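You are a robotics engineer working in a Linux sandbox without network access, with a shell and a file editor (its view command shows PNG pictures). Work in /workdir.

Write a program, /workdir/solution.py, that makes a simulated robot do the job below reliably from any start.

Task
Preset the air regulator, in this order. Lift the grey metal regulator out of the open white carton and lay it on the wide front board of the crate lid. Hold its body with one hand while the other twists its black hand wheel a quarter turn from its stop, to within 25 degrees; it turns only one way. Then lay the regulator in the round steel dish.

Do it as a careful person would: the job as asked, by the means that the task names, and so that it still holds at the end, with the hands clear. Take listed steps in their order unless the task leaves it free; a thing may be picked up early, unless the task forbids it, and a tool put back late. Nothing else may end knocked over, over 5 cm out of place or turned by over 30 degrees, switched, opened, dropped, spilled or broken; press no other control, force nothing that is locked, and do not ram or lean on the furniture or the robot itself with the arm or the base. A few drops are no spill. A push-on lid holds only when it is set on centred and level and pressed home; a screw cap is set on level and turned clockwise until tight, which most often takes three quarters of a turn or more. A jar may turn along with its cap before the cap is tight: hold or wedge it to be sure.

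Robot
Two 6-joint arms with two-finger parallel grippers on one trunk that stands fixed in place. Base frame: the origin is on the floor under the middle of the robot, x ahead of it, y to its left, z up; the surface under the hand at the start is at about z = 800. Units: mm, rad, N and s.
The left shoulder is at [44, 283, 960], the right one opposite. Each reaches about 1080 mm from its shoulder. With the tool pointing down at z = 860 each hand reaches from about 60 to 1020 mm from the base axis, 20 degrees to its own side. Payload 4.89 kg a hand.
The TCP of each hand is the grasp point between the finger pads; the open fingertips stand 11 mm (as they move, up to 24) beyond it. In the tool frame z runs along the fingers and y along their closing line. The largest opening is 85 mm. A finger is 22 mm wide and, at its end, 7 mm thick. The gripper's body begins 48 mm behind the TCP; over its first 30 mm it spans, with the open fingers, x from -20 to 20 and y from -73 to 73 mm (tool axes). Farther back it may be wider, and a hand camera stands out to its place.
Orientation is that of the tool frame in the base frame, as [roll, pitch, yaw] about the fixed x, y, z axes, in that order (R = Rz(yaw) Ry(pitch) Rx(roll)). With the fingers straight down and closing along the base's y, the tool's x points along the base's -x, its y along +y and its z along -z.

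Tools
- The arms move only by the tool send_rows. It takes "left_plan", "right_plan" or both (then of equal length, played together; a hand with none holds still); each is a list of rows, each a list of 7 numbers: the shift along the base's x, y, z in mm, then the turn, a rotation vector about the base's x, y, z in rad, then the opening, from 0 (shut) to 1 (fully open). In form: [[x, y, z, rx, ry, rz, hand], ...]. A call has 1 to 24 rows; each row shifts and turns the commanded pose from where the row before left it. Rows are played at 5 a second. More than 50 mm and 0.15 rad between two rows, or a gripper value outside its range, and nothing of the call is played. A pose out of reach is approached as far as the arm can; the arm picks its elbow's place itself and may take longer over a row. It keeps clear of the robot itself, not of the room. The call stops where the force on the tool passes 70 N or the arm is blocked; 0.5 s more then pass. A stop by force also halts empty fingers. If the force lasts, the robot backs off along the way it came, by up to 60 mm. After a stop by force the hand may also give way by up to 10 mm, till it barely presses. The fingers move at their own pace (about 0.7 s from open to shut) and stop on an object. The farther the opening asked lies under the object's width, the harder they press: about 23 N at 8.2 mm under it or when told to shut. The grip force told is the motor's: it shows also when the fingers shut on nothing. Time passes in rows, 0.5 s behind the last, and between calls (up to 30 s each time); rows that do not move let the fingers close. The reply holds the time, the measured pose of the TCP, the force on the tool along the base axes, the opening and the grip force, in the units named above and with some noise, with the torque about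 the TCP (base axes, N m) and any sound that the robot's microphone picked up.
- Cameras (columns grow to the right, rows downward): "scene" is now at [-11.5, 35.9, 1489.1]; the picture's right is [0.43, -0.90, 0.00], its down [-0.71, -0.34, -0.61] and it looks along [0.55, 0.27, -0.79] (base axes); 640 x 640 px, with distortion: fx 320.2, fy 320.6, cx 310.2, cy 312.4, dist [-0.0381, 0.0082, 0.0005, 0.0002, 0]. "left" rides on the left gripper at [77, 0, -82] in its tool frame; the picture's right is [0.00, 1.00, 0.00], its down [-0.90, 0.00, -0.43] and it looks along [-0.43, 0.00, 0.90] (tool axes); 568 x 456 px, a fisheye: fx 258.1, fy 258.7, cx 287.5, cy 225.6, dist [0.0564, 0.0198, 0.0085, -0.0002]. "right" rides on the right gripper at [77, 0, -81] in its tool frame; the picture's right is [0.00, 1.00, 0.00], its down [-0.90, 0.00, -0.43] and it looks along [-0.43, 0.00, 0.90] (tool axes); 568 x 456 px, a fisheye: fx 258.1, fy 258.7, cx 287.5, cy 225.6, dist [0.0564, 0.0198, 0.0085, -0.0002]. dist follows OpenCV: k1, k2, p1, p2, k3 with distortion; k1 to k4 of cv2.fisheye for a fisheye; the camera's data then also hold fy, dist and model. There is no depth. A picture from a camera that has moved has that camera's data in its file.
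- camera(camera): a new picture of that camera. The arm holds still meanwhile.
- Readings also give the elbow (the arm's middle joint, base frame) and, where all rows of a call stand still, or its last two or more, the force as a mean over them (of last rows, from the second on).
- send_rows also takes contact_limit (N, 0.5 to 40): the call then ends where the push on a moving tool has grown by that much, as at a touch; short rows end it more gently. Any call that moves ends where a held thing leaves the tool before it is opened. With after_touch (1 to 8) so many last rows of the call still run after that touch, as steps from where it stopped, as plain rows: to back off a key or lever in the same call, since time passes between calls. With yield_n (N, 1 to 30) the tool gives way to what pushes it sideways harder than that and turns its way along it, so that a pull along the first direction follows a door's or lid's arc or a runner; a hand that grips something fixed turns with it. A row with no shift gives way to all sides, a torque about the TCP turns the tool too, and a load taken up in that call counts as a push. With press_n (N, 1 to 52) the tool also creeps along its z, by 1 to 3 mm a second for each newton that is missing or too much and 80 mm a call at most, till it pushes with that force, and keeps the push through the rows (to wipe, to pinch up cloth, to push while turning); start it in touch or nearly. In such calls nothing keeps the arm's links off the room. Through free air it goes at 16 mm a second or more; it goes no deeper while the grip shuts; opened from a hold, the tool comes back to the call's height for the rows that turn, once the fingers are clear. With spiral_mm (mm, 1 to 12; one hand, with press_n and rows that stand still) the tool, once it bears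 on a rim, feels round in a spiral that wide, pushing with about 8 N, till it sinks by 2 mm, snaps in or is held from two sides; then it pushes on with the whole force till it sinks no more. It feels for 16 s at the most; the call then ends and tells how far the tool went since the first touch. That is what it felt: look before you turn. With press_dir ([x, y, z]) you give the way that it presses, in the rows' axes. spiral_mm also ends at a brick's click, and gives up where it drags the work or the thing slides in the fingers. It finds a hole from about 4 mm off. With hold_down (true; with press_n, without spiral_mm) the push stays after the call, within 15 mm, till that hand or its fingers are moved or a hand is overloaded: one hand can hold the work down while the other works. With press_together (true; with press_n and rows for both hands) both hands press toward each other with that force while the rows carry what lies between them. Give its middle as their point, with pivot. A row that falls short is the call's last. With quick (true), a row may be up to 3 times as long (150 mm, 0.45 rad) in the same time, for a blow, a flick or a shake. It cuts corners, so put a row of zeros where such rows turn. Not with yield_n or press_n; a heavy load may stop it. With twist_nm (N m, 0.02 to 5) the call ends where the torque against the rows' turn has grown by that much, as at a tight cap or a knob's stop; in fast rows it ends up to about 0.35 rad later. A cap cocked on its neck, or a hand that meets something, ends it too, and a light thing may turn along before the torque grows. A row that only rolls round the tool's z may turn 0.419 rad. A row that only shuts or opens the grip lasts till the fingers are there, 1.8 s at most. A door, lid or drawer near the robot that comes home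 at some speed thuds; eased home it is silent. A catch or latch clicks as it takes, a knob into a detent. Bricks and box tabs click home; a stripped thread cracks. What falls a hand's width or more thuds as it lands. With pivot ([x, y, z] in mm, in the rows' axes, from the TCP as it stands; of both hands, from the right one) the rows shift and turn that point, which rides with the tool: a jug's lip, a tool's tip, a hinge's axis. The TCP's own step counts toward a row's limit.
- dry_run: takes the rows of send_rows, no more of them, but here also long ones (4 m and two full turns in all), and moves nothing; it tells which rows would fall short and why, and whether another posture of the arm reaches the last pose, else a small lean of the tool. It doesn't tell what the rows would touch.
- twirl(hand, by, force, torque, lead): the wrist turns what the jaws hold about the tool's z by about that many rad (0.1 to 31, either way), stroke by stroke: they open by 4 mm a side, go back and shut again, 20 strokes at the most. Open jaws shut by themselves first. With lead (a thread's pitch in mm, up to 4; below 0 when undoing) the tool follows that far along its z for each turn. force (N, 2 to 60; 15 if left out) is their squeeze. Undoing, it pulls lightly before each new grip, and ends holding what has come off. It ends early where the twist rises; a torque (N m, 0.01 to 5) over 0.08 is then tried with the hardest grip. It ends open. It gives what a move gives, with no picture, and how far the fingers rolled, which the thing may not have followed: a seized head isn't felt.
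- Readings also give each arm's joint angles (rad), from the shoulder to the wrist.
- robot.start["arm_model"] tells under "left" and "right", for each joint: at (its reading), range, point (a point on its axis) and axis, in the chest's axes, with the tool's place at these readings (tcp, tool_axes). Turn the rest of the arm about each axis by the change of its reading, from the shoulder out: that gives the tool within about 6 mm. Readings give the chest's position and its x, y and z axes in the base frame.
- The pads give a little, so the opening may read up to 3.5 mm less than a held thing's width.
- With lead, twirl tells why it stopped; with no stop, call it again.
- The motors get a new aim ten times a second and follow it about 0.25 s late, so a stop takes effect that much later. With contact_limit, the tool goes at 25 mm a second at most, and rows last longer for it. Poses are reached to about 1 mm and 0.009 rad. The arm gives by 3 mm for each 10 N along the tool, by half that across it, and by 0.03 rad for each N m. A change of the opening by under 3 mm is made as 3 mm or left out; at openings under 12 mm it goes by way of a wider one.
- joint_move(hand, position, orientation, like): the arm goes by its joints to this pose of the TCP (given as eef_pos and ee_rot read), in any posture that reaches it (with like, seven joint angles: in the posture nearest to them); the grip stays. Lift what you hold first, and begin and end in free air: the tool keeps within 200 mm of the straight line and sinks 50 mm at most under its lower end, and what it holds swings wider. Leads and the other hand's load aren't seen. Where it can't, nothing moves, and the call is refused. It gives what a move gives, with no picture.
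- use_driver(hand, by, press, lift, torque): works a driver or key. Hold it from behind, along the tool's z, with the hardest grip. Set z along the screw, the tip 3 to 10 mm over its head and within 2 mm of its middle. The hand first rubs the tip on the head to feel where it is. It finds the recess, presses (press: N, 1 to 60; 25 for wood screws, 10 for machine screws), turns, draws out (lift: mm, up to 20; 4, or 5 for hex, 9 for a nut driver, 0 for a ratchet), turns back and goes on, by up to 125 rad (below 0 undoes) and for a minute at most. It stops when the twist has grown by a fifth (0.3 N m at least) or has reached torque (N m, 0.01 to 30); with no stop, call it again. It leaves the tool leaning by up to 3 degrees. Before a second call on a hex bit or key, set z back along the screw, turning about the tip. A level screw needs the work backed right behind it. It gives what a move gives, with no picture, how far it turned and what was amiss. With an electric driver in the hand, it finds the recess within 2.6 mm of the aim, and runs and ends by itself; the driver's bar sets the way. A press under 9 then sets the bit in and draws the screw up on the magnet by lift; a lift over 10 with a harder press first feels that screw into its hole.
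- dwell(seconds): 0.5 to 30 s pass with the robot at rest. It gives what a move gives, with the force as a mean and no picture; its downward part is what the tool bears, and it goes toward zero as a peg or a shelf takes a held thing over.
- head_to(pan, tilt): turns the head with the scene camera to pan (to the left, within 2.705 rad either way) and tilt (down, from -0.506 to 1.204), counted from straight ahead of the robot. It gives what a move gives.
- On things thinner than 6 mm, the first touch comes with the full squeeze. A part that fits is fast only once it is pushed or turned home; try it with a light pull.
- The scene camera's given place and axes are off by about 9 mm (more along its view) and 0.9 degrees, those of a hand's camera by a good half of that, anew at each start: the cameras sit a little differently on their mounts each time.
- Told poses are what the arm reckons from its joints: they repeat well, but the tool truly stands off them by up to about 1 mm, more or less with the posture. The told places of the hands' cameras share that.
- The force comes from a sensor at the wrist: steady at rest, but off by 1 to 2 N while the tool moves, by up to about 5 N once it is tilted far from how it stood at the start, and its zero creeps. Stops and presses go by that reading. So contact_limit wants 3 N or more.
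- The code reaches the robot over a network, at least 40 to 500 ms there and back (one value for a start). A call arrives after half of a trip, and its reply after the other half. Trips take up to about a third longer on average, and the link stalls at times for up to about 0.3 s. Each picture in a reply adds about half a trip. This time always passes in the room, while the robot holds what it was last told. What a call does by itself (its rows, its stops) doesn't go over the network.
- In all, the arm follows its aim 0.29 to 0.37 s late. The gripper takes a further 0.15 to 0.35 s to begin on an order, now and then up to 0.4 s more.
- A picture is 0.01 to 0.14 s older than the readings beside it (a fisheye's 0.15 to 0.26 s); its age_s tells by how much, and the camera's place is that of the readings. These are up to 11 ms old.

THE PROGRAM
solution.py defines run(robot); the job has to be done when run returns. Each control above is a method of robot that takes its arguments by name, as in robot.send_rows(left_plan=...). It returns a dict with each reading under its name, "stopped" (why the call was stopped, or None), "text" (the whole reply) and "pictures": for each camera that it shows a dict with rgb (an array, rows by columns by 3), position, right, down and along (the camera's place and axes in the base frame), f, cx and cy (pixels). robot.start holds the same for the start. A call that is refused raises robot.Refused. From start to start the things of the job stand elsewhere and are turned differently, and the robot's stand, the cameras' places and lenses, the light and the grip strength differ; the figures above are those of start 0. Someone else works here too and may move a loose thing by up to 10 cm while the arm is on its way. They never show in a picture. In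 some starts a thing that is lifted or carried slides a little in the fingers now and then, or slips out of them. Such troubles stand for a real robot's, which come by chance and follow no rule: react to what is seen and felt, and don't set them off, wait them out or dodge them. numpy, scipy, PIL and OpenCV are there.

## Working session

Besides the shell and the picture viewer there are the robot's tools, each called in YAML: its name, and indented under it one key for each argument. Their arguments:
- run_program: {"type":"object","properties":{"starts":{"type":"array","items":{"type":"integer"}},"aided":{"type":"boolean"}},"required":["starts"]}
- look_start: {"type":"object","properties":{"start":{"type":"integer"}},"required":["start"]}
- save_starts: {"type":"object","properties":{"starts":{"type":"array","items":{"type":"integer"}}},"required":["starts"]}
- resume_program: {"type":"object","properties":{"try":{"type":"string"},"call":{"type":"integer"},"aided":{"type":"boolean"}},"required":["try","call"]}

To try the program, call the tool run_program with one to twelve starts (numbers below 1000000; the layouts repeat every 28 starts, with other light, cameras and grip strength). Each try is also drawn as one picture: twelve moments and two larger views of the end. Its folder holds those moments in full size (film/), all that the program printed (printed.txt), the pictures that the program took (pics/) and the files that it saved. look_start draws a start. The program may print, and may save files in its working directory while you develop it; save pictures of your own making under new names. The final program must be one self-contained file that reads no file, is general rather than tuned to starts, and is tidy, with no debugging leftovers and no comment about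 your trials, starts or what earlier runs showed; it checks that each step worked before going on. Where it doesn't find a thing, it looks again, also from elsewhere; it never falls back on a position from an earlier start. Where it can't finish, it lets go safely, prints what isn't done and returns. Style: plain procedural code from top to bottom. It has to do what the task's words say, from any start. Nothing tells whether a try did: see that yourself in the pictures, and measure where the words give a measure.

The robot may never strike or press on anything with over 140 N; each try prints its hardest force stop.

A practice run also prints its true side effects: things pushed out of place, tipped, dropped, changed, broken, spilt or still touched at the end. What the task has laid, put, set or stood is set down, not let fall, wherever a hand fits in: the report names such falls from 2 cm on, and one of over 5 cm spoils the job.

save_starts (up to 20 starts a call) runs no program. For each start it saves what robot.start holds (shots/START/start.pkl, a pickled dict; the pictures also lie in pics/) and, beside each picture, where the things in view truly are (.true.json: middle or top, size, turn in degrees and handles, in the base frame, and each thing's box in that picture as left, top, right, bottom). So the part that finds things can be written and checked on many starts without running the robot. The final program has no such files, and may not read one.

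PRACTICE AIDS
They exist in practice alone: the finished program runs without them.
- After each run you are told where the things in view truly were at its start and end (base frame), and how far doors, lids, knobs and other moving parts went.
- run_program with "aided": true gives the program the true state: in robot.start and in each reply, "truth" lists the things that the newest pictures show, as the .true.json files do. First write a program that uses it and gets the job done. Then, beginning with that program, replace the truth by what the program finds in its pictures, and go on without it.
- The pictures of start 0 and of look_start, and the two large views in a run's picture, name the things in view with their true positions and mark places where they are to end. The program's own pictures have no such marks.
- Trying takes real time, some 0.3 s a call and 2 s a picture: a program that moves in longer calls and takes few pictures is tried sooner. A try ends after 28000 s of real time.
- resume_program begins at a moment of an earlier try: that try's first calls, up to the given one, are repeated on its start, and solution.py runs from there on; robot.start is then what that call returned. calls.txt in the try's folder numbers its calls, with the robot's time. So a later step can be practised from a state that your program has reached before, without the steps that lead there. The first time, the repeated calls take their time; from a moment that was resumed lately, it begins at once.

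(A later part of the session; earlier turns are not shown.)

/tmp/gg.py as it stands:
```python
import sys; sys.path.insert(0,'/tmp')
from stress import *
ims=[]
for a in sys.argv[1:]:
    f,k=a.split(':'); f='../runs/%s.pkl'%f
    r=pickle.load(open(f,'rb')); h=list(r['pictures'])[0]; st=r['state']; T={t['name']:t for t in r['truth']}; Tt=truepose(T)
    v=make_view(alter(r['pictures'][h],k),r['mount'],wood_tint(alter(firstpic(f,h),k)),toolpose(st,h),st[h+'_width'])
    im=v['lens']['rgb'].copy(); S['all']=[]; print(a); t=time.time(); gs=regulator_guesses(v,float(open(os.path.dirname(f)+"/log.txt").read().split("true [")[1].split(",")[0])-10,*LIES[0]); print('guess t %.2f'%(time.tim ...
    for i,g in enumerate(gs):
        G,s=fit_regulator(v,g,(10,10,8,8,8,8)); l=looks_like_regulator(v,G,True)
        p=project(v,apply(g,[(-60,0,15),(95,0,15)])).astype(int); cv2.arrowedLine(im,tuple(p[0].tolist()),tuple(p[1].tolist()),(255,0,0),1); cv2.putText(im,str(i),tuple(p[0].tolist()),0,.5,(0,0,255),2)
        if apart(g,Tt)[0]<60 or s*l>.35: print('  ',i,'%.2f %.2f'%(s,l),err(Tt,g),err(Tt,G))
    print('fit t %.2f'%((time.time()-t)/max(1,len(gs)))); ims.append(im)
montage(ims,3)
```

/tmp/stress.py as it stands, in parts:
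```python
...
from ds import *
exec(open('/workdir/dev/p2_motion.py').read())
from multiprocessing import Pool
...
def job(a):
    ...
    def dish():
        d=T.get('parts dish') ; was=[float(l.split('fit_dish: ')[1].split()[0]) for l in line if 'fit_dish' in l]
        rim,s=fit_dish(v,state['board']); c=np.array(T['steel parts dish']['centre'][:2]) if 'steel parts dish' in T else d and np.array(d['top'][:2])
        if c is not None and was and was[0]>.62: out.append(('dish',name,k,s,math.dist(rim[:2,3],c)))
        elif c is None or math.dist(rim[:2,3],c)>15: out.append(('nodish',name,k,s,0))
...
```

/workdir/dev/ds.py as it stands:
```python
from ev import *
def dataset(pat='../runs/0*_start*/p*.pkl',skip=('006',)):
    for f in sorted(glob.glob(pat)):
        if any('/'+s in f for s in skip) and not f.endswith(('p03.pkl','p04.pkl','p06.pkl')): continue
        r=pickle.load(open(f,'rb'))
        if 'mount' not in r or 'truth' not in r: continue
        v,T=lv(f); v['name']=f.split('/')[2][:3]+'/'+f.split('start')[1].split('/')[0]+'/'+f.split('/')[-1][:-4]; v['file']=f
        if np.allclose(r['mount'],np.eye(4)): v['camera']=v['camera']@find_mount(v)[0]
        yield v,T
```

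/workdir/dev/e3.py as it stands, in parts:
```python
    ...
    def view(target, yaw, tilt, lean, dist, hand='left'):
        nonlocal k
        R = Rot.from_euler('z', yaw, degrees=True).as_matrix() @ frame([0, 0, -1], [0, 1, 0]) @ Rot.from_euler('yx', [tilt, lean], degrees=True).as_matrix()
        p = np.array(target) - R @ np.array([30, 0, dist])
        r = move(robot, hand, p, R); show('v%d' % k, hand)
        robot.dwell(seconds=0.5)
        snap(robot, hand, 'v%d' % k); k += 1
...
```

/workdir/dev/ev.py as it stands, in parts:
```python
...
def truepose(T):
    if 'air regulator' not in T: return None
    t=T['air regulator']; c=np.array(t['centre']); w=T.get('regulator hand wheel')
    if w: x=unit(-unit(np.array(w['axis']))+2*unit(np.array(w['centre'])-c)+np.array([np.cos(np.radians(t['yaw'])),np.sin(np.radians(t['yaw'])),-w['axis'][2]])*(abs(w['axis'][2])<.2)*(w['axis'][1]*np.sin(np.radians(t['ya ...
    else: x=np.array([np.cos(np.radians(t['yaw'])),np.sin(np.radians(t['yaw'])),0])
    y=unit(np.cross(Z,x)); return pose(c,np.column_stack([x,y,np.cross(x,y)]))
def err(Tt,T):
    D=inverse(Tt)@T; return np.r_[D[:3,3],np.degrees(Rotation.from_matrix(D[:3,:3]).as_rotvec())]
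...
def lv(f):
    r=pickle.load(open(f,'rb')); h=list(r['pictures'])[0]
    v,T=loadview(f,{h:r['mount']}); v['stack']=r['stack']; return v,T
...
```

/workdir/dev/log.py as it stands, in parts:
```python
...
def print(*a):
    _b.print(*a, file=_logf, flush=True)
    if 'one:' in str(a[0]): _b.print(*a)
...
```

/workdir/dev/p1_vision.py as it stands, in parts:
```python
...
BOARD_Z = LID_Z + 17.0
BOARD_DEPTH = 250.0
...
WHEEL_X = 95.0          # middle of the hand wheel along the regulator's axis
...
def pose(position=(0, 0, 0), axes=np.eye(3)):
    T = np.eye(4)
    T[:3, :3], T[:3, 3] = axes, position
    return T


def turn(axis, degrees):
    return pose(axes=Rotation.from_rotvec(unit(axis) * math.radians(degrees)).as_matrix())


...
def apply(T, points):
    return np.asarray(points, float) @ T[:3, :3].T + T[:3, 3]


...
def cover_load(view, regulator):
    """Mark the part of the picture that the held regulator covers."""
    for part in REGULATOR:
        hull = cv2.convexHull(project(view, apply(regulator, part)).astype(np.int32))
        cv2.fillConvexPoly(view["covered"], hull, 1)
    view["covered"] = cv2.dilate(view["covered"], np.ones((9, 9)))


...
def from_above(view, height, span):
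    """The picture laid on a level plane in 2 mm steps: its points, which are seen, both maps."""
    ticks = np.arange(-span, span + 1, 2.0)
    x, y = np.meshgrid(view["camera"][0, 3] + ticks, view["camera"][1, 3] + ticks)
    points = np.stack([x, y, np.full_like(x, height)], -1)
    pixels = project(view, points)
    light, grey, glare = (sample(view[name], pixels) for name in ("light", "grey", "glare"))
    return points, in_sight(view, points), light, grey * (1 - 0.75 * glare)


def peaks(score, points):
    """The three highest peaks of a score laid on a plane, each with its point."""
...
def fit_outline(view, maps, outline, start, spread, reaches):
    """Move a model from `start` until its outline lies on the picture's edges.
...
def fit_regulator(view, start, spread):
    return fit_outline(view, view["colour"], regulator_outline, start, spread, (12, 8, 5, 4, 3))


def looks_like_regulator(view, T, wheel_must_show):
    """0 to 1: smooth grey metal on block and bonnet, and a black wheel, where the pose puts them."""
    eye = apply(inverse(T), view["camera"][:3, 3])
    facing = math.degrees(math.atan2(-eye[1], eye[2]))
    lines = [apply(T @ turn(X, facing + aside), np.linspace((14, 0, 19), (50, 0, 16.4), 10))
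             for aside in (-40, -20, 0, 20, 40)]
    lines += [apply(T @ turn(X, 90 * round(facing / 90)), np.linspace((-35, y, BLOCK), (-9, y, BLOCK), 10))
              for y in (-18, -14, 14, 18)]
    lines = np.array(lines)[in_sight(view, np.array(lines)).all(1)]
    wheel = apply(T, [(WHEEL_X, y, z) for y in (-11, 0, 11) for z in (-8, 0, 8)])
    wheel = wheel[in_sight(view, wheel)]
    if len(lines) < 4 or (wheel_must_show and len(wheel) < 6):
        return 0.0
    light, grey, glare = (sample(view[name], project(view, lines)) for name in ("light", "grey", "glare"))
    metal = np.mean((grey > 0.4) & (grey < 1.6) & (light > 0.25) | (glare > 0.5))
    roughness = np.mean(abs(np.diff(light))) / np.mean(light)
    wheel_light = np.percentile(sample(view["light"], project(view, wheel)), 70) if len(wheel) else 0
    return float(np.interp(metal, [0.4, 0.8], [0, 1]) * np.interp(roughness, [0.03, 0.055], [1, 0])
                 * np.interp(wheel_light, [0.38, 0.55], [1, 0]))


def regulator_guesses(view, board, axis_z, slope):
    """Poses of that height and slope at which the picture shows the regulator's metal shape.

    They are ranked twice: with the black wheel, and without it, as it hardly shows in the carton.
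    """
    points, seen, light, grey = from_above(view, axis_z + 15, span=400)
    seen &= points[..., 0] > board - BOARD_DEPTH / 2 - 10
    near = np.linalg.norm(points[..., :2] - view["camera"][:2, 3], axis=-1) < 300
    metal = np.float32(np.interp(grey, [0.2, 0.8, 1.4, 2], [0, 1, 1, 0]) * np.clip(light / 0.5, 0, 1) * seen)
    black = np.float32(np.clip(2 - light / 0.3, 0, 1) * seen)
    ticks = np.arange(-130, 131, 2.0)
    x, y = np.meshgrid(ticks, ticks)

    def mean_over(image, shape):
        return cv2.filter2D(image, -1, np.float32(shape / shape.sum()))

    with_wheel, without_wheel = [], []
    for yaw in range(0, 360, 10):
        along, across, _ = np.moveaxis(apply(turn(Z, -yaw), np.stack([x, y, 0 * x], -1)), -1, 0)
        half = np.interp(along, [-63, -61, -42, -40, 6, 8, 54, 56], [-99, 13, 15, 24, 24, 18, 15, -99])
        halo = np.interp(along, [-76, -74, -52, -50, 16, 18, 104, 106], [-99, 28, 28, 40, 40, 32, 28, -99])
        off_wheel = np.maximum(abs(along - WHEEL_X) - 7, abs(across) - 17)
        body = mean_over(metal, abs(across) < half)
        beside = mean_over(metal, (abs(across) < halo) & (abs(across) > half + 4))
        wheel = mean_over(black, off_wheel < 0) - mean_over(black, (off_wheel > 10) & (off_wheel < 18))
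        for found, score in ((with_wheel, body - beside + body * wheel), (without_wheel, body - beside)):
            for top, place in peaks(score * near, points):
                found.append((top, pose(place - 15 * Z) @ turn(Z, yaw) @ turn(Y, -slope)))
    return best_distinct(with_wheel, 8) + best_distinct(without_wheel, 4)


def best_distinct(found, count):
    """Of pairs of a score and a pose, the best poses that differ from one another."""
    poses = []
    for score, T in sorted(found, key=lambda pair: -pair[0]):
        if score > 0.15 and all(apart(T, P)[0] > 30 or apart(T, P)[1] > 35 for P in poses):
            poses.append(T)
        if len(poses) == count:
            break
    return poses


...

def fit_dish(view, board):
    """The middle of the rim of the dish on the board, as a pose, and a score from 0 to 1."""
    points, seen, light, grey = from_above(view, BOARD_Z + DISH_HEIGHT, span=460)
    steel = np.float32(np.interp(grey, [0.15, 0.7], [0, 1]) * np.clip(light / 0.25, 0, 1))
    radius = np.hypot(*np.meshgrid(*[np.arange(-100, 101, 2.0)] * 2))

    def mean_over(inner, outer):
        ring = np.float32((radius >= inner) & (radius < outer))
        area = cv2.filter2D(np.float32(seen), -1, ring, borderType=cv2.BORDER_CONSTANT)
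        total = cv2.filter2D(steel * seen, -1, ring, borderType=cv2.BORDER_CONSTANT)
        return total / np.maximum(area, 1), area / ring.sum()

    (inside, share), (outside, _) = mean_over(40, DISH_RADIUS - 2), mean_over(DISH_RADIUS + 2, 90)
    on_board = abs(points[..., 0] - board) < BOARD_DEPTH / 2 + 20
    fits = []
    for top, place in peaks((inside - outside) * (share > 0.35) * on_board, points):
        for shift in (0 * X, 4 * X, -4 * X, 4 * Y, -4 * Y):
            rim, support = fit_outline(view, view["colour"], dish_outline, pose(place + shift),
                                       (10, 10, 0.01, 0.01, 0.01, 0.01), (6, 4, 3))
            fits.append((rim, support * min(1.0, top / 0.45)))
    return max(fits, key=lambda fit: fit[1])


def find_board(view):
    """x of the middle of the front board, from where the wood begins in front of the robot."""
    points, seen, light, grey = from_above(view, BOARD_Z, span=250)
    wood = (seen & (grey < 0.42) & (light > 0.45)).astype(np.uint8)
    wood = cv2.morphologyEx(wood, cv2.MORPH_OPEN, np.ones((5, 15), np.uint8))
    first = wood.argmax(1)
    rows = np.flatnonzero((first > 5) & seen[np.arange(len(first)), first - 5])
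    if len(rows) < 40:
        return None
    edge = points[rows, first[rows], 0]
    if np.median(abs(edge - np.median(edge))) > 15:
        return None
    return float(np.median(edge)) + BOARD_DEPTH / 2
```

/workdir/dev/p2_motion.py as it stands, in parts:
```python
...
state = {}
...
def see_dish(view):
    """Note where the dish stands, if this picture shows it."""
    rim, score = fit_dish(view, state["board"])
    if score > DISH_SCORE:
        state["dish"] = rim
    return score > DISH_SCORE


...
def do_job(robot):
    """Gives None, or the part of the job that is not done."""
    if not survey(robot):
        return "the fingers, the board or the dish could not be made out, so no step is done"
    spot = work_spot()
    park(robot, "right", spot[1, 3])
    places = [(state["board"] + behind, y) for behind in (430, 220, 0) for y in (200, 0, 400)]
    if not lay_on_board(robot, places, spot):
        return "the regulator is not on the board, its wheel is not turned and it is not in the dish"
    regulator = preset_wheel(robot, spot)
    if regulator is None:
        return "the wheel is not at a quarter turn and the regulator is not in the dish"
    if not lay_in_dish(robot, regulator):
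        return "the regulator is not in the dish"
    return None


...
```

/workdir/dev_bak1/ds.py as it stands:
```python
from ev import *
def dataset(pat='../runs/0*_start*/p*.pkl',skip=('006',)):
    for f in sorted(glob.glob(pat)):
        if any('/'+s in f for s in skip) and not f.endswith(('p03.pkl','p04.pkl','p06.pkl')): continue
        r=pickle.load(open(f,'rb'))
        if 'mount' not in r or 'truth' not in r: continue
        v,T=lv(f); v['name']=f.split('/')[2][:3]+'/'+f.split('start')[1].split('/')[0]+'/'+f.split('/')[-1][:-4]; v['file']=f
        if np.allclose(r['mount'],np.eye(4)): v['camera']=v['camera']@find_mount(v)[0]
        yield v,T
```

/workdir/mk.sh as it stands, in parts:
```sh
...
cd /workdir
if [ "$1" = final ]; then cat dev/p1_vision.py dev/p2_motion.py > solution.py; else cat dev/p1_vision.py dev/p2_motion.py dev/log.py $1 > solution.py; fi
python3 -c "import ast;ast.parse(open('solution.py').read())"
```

```bash
cd /workdir/dev && grep -h -E " p08 " ../runs/013_start10/log.txt | cut -c1-150; grep -h -E " p0[58] " ../runs/013_start11/log.txt | cut -c1-150;  python3 /tmp/gg.py 018_start452/p03:bright 018_start452/p03:none 013_start10/p08:none 013_start11/p05:none 013_start11/p08:none 018_start226/p11:bright
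```

```text
#44 p08 see_regulator: 0.49/0.48 n8 [834. 233. 828.] h265 p-0 r-0 err [-0.6 -0.2  0.  -0.   0.  -0.3] wheel 0
#47 p08 set_fingers: left w 48.7 F [-0.4, 0.1, 0.2]
#47 p08 grip: ENDS
#25 p05 see_regulator: 0.30/0.00 n6 None
#34 p08 see_regulator: 0.63/0.22 n2 [785. 148. 837.] h260 p21 r7 err [ 0.3  1.  -2.4  7.1 -2.5 -1.4] wheel 0
018_start452/p03:bright
guess t 1.05
fit t 0.11
018_start452/p03:none
guess t 0.98
   1 0.75 1.00 [ 0.6  1.8 10.   0.   0.   8.2] [-0.9 -0.4 -1.6 -1.9 -0.7 -0.2]
   3 0.38 0.00 [  8.3  -6.5  10.    0.    0.  158.2] [  8.7  -9.1  20.5  -2.7   8.7 156.3]
   8 0.75 1.00 [ 0.5 -2.2 10.   0.   0.  -1.8] [-0.9 -0.4 -1.7 -2.  -1.1 -0.3]
   10 0.37 0.00 [ -9.5  -1.9  10.    0.    0.  178.2] [  -8.3    0.    -1.1  -14.3   10.  -177. ]
fit t 0.09
013_start10/p08:none
guess t 1.00
   0 0.32 0.00 [  4.1 -16.9  10.    0.    0.  174.5] [  4.1 -16.5   9.5  13.3  12.7 179. ]
   1 0.23 0.00 [-10.3 -12.   10.    0.    0.   24.5] [ -9.7 -13.6  15.3  12.   -7.3  20.1]
   3 0.28 0.00 [  2.1 -17.   10.    0.    0.  -45.5] [  4.8 -21.    9.8   3.   -1.5 -43.6]
   6 0.32 0.00 [ 36.5 -20.4  10.    0.    0.   14.5] [ 40.  -24.5  15.   -4.5   0.6  17.4]
   10 0.30 0.00 [ -0.2 -13.2  10.    0.    0.  164.5] [  2.6 -13.1   5.7  18.7 -21.4 170.7]
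fit t 0.09
013_start11/p05:none
guess t 0.96
   0 0.50 0.89 [-3.2  1.9  0.  -0.2 18.5 -1.2] [-5.4 -1.9  7.7  0.8 20.   4.8]
   2 0.42 0.00 [-33.9 -11.2  10.3 -14.7  14.4 -90.4] [-35.4 -12.4   0.9 -21.8   3.8 -88.6]
   5 0.47 0.00 [-24.6 -21.9   7.2  -8.3  17.2 -50.8] [-28.4 -25.   11.8 -33.4  13.7 -49.8]
   9 0.50 0.90 [-5.1  1.6  0.6 -0.2 18.5 -1.2] [-5.6 -1.8  7.5  0.9 19.7  4.8]
   10 0.38 0.00 [-11.3   4.6   2.7  28.7   0.3 176.5] [-11.8   2.7  11.9  26.7 -19.6 176.8]
fit t 0.10
013_start11/p08:none
guess t 0.93
   0 0.47 0.94 [-2.4  2.2 -0.3 -0.2 18.5 -1.2] [-3.5  6.1 20.2 15.4 24.4 -5.9]
   1 0.51 0.00 [-22.4  -5.1   6.4 -13.1  15.3 -80.5] [-16.7   0.7  13.  -27.6   0.7 -80.7]
   5 0.40 0.00 [   5.2  -22.9   -2.8  -19.5   11.  -120. ] [   4.6  -26.5  -17.5  -27.1   19.5 -123.6]
   6 0.36 0.00 [ 4.1 -2.8 -2.4  6.3 17.8 38.4] [  5.5 -10.6  -2.6  -0.8  11.   40.4]
   8 0.47 1.00 [-4.2  1.9  0.4 -0.2 18.5 -1.2] [-3.7  5.8 20.6 14.2 24.4 -5.4]
   10 0.36 0.00 [-10.2   3.    2.3  28.7   0.3 176.5] [ -9.9   3.3  25.2  37.1  -7.2 175.6]
   11 0.41 0.00 [-15.8 -24.3   4.2 -13.1  15.3 -80.5] [-22.5 -21.1  -3.9 -33.2   8.9 -78. ]
fit t 0.11
018_start226/p11:bright
guess t 1.02
fit t 0.11
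```

View /workdir/view/a.png

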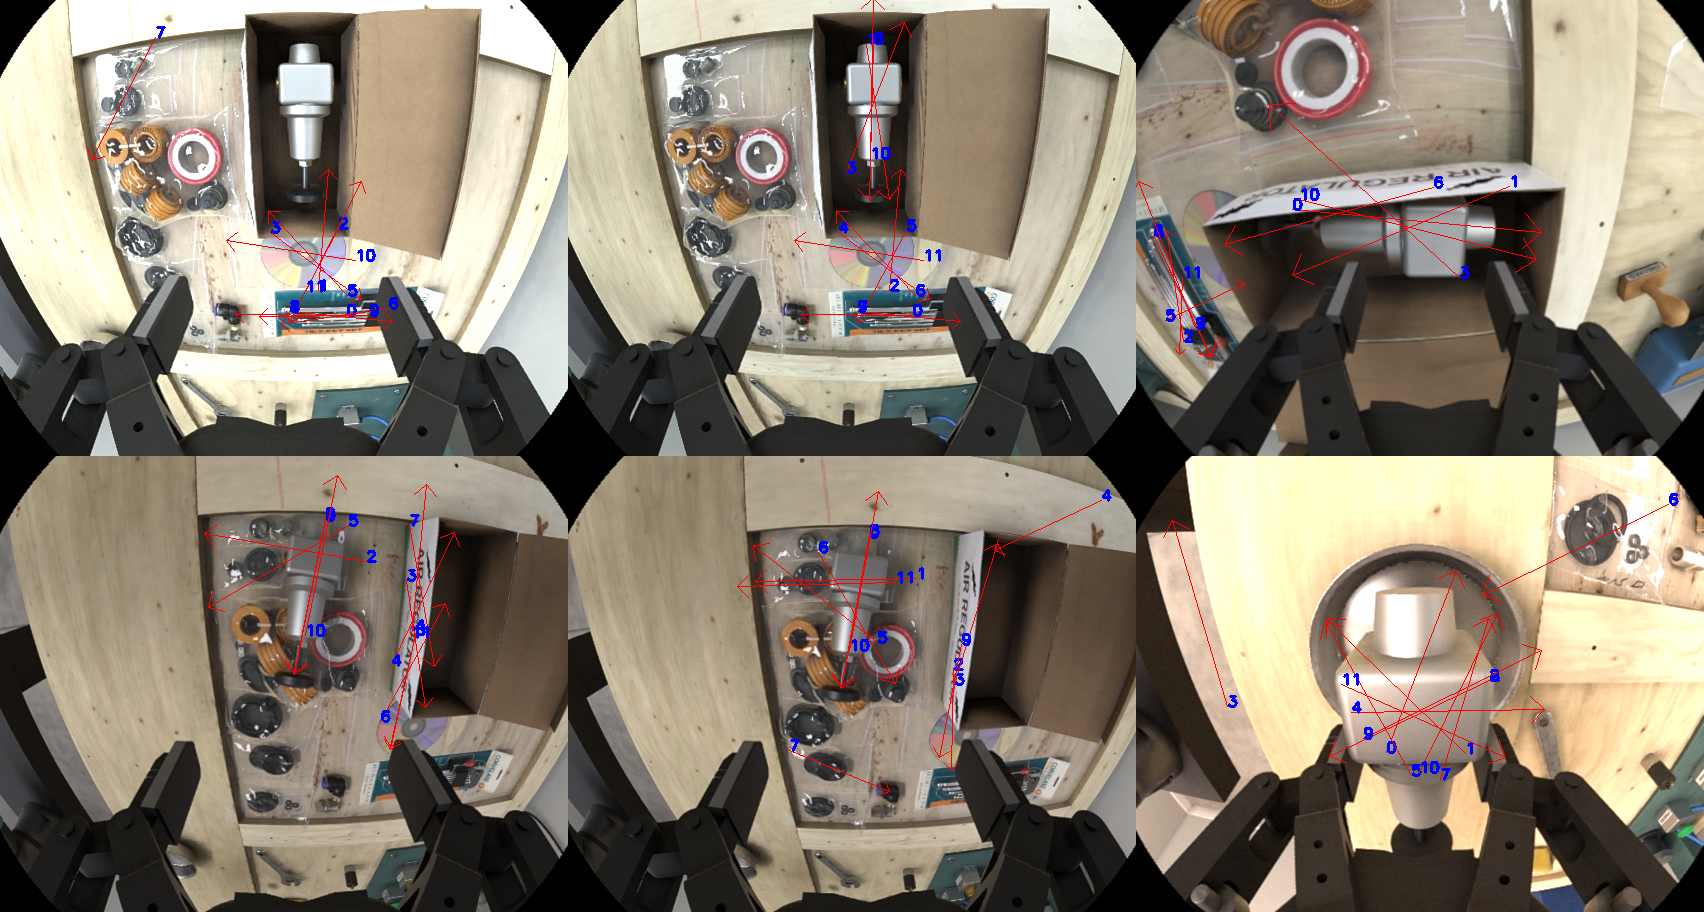

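```bash
cd /workdir/dev && python3 - <<'EOF'
p='p1_vision.py'; s=open(p).read()
def rep(a,b):
    global s
    assert s.count(a)==1,a
    s=s.replace(a,b)
rep('''    """The picture laid on a level plane in 2 mm steps: its points, which are seen, both maps."""''',
'''    """The picture laid on a level plane in 2 mm steps.

    Gives the points, which of them are seen, their lightness, and their greyness twice: with
    glare doubted, and as it looks.
    """''')
rep("light, grey * (1 - 0.75 * glare)\n","light, grey * (1 - 0.75 * glare), grey\n")
old=s[s.index("    They are ranked twice:"):s.index("def best_distinct(")]
new='''    They are ranked twice: with the black wheel, and without it, as it hardly shows in the carton.
    """
    points, seen, light, *greys = from_above(view, axis_z + 15, span=400)
    seen &= points[..., 0] > board - BOARD_DEPTH / 2 - 10
    near = np.linalg.norm(points[..., :2] - view["camera"][:2, 3], axis=-1) < 300
    metals = [np.interp(grey, [0.2, 0.8, 1.4, 2], [0, 1, 1, 0]) * np.clip(light / 0.5, 0, 1) for grey in greys]
    black = np.clip(2 - light / 0.3, 0, 1)
    ticks = np.arange(-130, 131, 2.0)
    x, y = np.meshgrid(ticks, ticks)

    def mean_over(image, shape):
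        return cv2.filter2D(np.float32(image * seen), -1, np.float32(shape / shape.sum()))

    with_wheel, without_wheel = [], []
    for yaw in range(0, 360, 10):
        along, across, _ = np.moveaxis(apply(turn(Z, -yaw), np.stack([x, y, 0 * x], -1)), -1, 0)
        half = np.interp(along, [-63, -61, -42, -40, 6, 8, 54, 56], [-99, 13, 15, 24, 24, 18, 15, -99])
        halo = np.interp(along, [-76, -74, -52, -50, 16, 18, 104, 106], [-99, 28, 28, 40, 40, 32, 28, -99])
        off_wheel = np.maximum(abs(along - WHEEL_X) - 7, abs(across) - 17)
        wheel = mean_over(black, off_wheel < 0) - mean_over(black, (off_wheel > 10) & (off_wheel < 18))
        for found, metal, bonus in zip((with_wheel, without_wheel), metals, (wheel, 0)):
            body = mean_over(metal, abs(across) < half)
            beside = mean_over(metal, (abs(across) < halo) & (abs(across) > half + 4))
            for top, place in peaks((body * (1 + bonus) - beside) * near, points):
                found.append((top, pose(place - 15 * Z) @ turn(Z, yaw) @ turn(Y, -slope)))
    return best_distinct(with_wheel, 8) + best_distinct(without_wheel, 5)


'''
rep(old,new)
rep('''def fit_dish(view, board):
    """The middle of the rim of the dish on the board, as a pose, and a score from 0 to 1."""
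    points, seen, light, grey = from_above''','''def fit_dish(view, board, last_seen):
    """The middle of the rim of the dish on the board, as a pose, and a score from 0 to 1."""
    points, seen, light, grey, _ = from_above''')
rep('''    fits = []
    for top, place in peaks((inside - outside) * (share > 0.35) * on_board, points):
''','''    guesses = peaks((inside - outside) * (share > 0.35) * on_board, points)
    if last_seen is not None:
        guesses.append((0.42, last_seen[:3, 3]))
    fits = []
    for top, place in guesses:
''')
rep("    points, seen, light, grey = from_above(view, BOARD_Z, span=250)","    points, seen, light, grey, _ = from_above(view, BOARD_Z, span=250)")
open(p,'w').write(s)
p='p2_motion.py'; s=open(p).read()
rep('fit_dish(view, state["board"])','fit_dish(view, state["board"], state["dish"])')
rep("for y in (200, 0, 400)]","for y in (200, 100, 300, 0, 400)]")
open(p,'w').write(s)
p='/tmp/stress.py'; s=open(p).read()
rep("rim,s=fit_dish(v,state['board']); c=","c=")
rep("        if c is not None and was","        rim,s=fit_dish(v,state['board'],None if top=='survey' or c is None else pose((c[0]+1,c[1]-1,859)))\n        if c is not None and was")
open(p,'w').write(s)
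EOF
cat > /tmp/d3.py <<'EOF'
import sys; sys.path.insert(0,'/workdir/dev')
from ds import *
v,T=lv('../runs/013_start10/p08.pkl'); Tt=truepose(T)
for st,sp in ((Tt,(6,6,4,4,3,5)),(Tt,(6,6,.01,.01,.01,4)),(Tt@pose((2,-2,0))@turn(Z,1),(6,6,.01,.01,.01,4)),(Tt@pose((-1,1,0)),(6,6,.01,.01,.01,4))):
    G,s=fit_regulator(v,st,sp); print('%.2f %.2f'%(s,looks_like_regulator(v,G,False)),err(Tt,G))
# a dish that was moved must not be confirmed where it was last seen
for f in ('018_start226/p11','018_start1017/p11','017_start38/p18','017_start43/p18','018_start56/p11'):
    v,T=lv('../runs/%s.pkl'%f); cover_load(v,truepose(T)); c=np.array(T['steel parts dish']['centre'] if 'steel parts dish' in T else T['parts dish']['top']); c[2]=859
    worst=0
    for d in (8,12,16,22,30,45,70,100):
        for a in range(0,360,45):
            for sh in (0*X,4*X,-4*X,4*Y,-4*Y):
                rim,s=fit_outline(v,v['colour'],dish_outline,pose(c+apply(turn(Z,a),d*X)+sh),(10,10,.01,.01,.01,.01),(6,4,3))
                if math.dist(rim[:2,3],c[:2])>6 and s>worst: worst=s; w=(d,a,round(math.dist(rim[:2,3],c[:2])))
    print(f,'best wrong support %.2f'%worst,w)
EOF
python3 /tmp/d3.py
```

```text
0.55 1.00 [-1.2  1.8 -2.3 -5.5  1.9  1.9]
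0.51 0.89 [-0.6 -0.2  0.  -0.   0.  -0.3]
0.51 0.59 [-0.6 -0.2  0.  -0.   0.  -0.4]
0.51 0.73 [-0.6 -0.2  0.  -0.   0.  -0.3]
018_start226/p11 best wrong support 0.39 (12, 270, 10)
018_start1017/p11 best wrong support 0.39 (16, 270, 13)
017_start38/p18 best wrong support 0.35 (12, 270, 8)
017_start43/p18 best wrong support 0.38 (8, 270, 6)
018_start56/p11 best wrong support 0.40 (16, 315, 14)
```

```bash
cd /workdir/dev && python3 - <<'EOF'
p='p1_vision.py'; s=open(p).read()
a="    roughness = np.mean(abs(np.diff(light))) / np.mean(light)\n"
assert a in s
s=s.replace(a,"    roughness = np.median(abs(np.diff(light)).mean(1)) / np.mean(light)\n")
s=s.replace("np.interp(roughness, [0.03, 0.055], [1, 0])","np.interp(roughness, [0.028, 0.05], [1, 0])")
open(p,'w').write(s)
EOF
python3 /tmp/d3.py | head -4
export OMP_NUM_THREADS=1 OPENBLAS_NUM_THREADS=1; (python3 /tmp/stress.py '01[78]_start*/p*.pkl' none,bright,cool,dark,blur find_regulator,hover_over,lay_in_dish,bring_to_dish > /tmp/stress.txt 2>&1;  cp /tmp/stress.pkl /tmp/stress1.pkl; python3 /tmp/stress.py '01[134]_start*/p*.pkl' none find_regulator,hover_over,lay_in_dish,bring_to_dish > /tmp/stress2.txt 2>&1)
```

```text
0.55 1.00 [-1.2  1.8 -2.3 -5.5  1.9  1.9]
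0.51 0.89 [-0.6 -0.2  0.  -0.   0.  -0.3]
0.51 0.59 [-0.6 -0.2  0.  -0.   0.  -0.4]
0.51 0.73 [-0.6 -0.2  0.  -0.   0.  -0.3]
Still running in the background as job /tmp/bash_jobs.1000/0fc22248ffda (pid 7221).
```

```bash
cat /tmp/bash_jobs.1000/0fc22248ffda/rc; tail -40 /tmp/stress.txt; echo ----; tail -40 /tmp/stress2.txt
```

```text
dish   none    n 42 min 0.83 p10 0.87 med 0.95 | err med 0.6 p90 1.2 max 1.6 miss 0 | 018_start56/p12
dish   bright  n 42 min 0.82 p10 0.85 med 0.94 | err med 0.7 p90 1.2 max 1.6 miss 0 | 017_start37/p12
dish   cool    n 42 min 0.82 p10 0.87 med 0.94 | err med 0.6 p90 1.2 max 1.6 miss 0 | 017_start37/p12
dish   dark    n 42 min 0.83 p10 0.87 med 0.95 | err med 0.7 p90 1.2 max 1.6 miss 0 | 018_start678/p14
dish   blur    n 42 min 0.78 p10 0.84 med 0.91 | err med 0.7 p90 1.3 max 1.6 miss 0 | 017_start37/p12
false  none    n 87 max 0.42 018_start1243/p05
false  bright  n 78 max 0.39 017_start43/p03
false  cool    n 78 max 0.36 017_start43/p10
false  dark    n 87 max 0.51 018_start1243/p07
false  blur    n 93 max 0.39 018_start1243/p05
findB  none    n 55 min 0.62 p10 0.68 med 0.79 | err med 1.0 p90 1.8 max 2.1 miss 0 | 017_start43/p16
findB  bright  n 55 min 0.63 p10 0.71 med 0.80 | err med 1.0 p90 1.8 max 2.1 miss 0 | 017_start43/p10
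findB  cool    n 55 min 0.62 p10 0.70 med 0.80 | err med 1.0 p90 1.8 max 2.0 miss 0 | 017_start43/p10
findB  dark    n 55 min 0.61 p10 0.70 med 0.80 | err med 1.0 p90 1.8 max 2.2 miss 0 | 017_start43/p10
findB  blur    n 55 min 0.54 p10 0.65 med 0.72 | err med 1.0 p90 1.7 max 6.9 miss 0 | 017_start43/p10
findC  none    n 25 min 0.00 p10 0.66 med 0.79 | err med 1.0 p90 2.3 max 2.6 miss 2 | 018_start1243/p05
findC  bright  n 21 min 0.72 p10 0.78 med 0.79 | err med 0.9 p90 1.9 max 2.6 miss 0 | 017_start31/p03
findC  cool    n 21 min 0.72 p10 0.76 med 0.80 | err med 0.9 p90 1.8 max 2.6 miss 0 | 017_start31/p03
findC  dark    n 25 min 0.00 p10 0.72 med 0.79 | err med 1.0 p90 2.3 max 63.2 miss 1 | 018_start1243/p05
findC  blur    n 25 min 0.00 p10 0.64 med 0.78 | err med 1.1 p90 2.3 max 2.6 miss 2 | 018_start1243/p05
hoverB none    n 50 min 0.61 p10 0.66 med 0.71 | err med 0.9 p90 1.7 max 2.1 miss 0 | 017_start43/p14
hoverB bright  n 50 min 0.62 p10 0.66 med 0.72 | err med 1.0 p90 1.7 max 2.0 miss 0 | 017_start43/p14
hoverB cool    n 50 min 0.62 p10 0.65 med 0.72 | err med 1.0 p90 1.8 max 5.4 miss 0 | 018_start452/p07
hoverB dark    n 50 min 0.63 p10 0.65 med 0.73 | err med 1.0 p90 1.7 max 2.2 miss 0 | 018_start452/p07
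hoverB blur    n 50 min 0.60 p10 0.61 med 0.67 | err med 1.0 p90 1.9 max 5.4 miss 0 | 017_start43/p11
hoverC none    n 21 min 0.66 p10 0.69 med 0.78 | err med 0.7 p90 2.0 max 2.3 miss 0 | 018_start791/p04
hoverC bright  n 21 min 0.68 p10 0.71 med 0.79 | err med 0.7 p90 2.0 max 2.2 miss 0 | 018_start791/p04
hoverC cool    n 21 min 0.67 p10 0.70 med 0.80 | err med 0.7 p90 2.0 max 2.3 miss 0 | 018_start791/p04
hoverC dark    n 21 min 0.70 p10 0.71 med 0.78 | err med 0.7 p90 1.9 max 2.2 miss 0 | 017_start38/p04
hoverC blur    n 21 min 0.64 p10 0.66 med 0.73 | err med 0.8 p90 2.0 max 2.5 miss 0 | 018_start791/p04
indish none    n 21 min 0.73 p10 0.76 med 0.84 | err med 1.4 p90 4.4 max 4.8 miss 0 | 017_start32/p12
indish bright  n 21 min 0.75 p10 0.78 med 0.85 | err med 1.5 p90 3.9 max 4.6 miss 0 | 017_start38/p19
indish cool    n 21 min 0.69 p10 0.78 med 0.84 | err med 1.2 p90 4.1 max 4.9 miss 0 | 017_start38/p19
indish dark    n 21 min 0.73 p10 0.75 med 0.84 | err med 1.5 p90 4.4 max 5.0 miss 0 | 017_start32/p12
indish blur    n 21 min 0.69 p10 0.73 med 0.79 | err med 1.3 p90 5.7 max 5.8 miss 0 | 017_start32/p12
----cat: /tmp/bash_jobs.1000/0fc22248ffda/rc: No such file or directory
```

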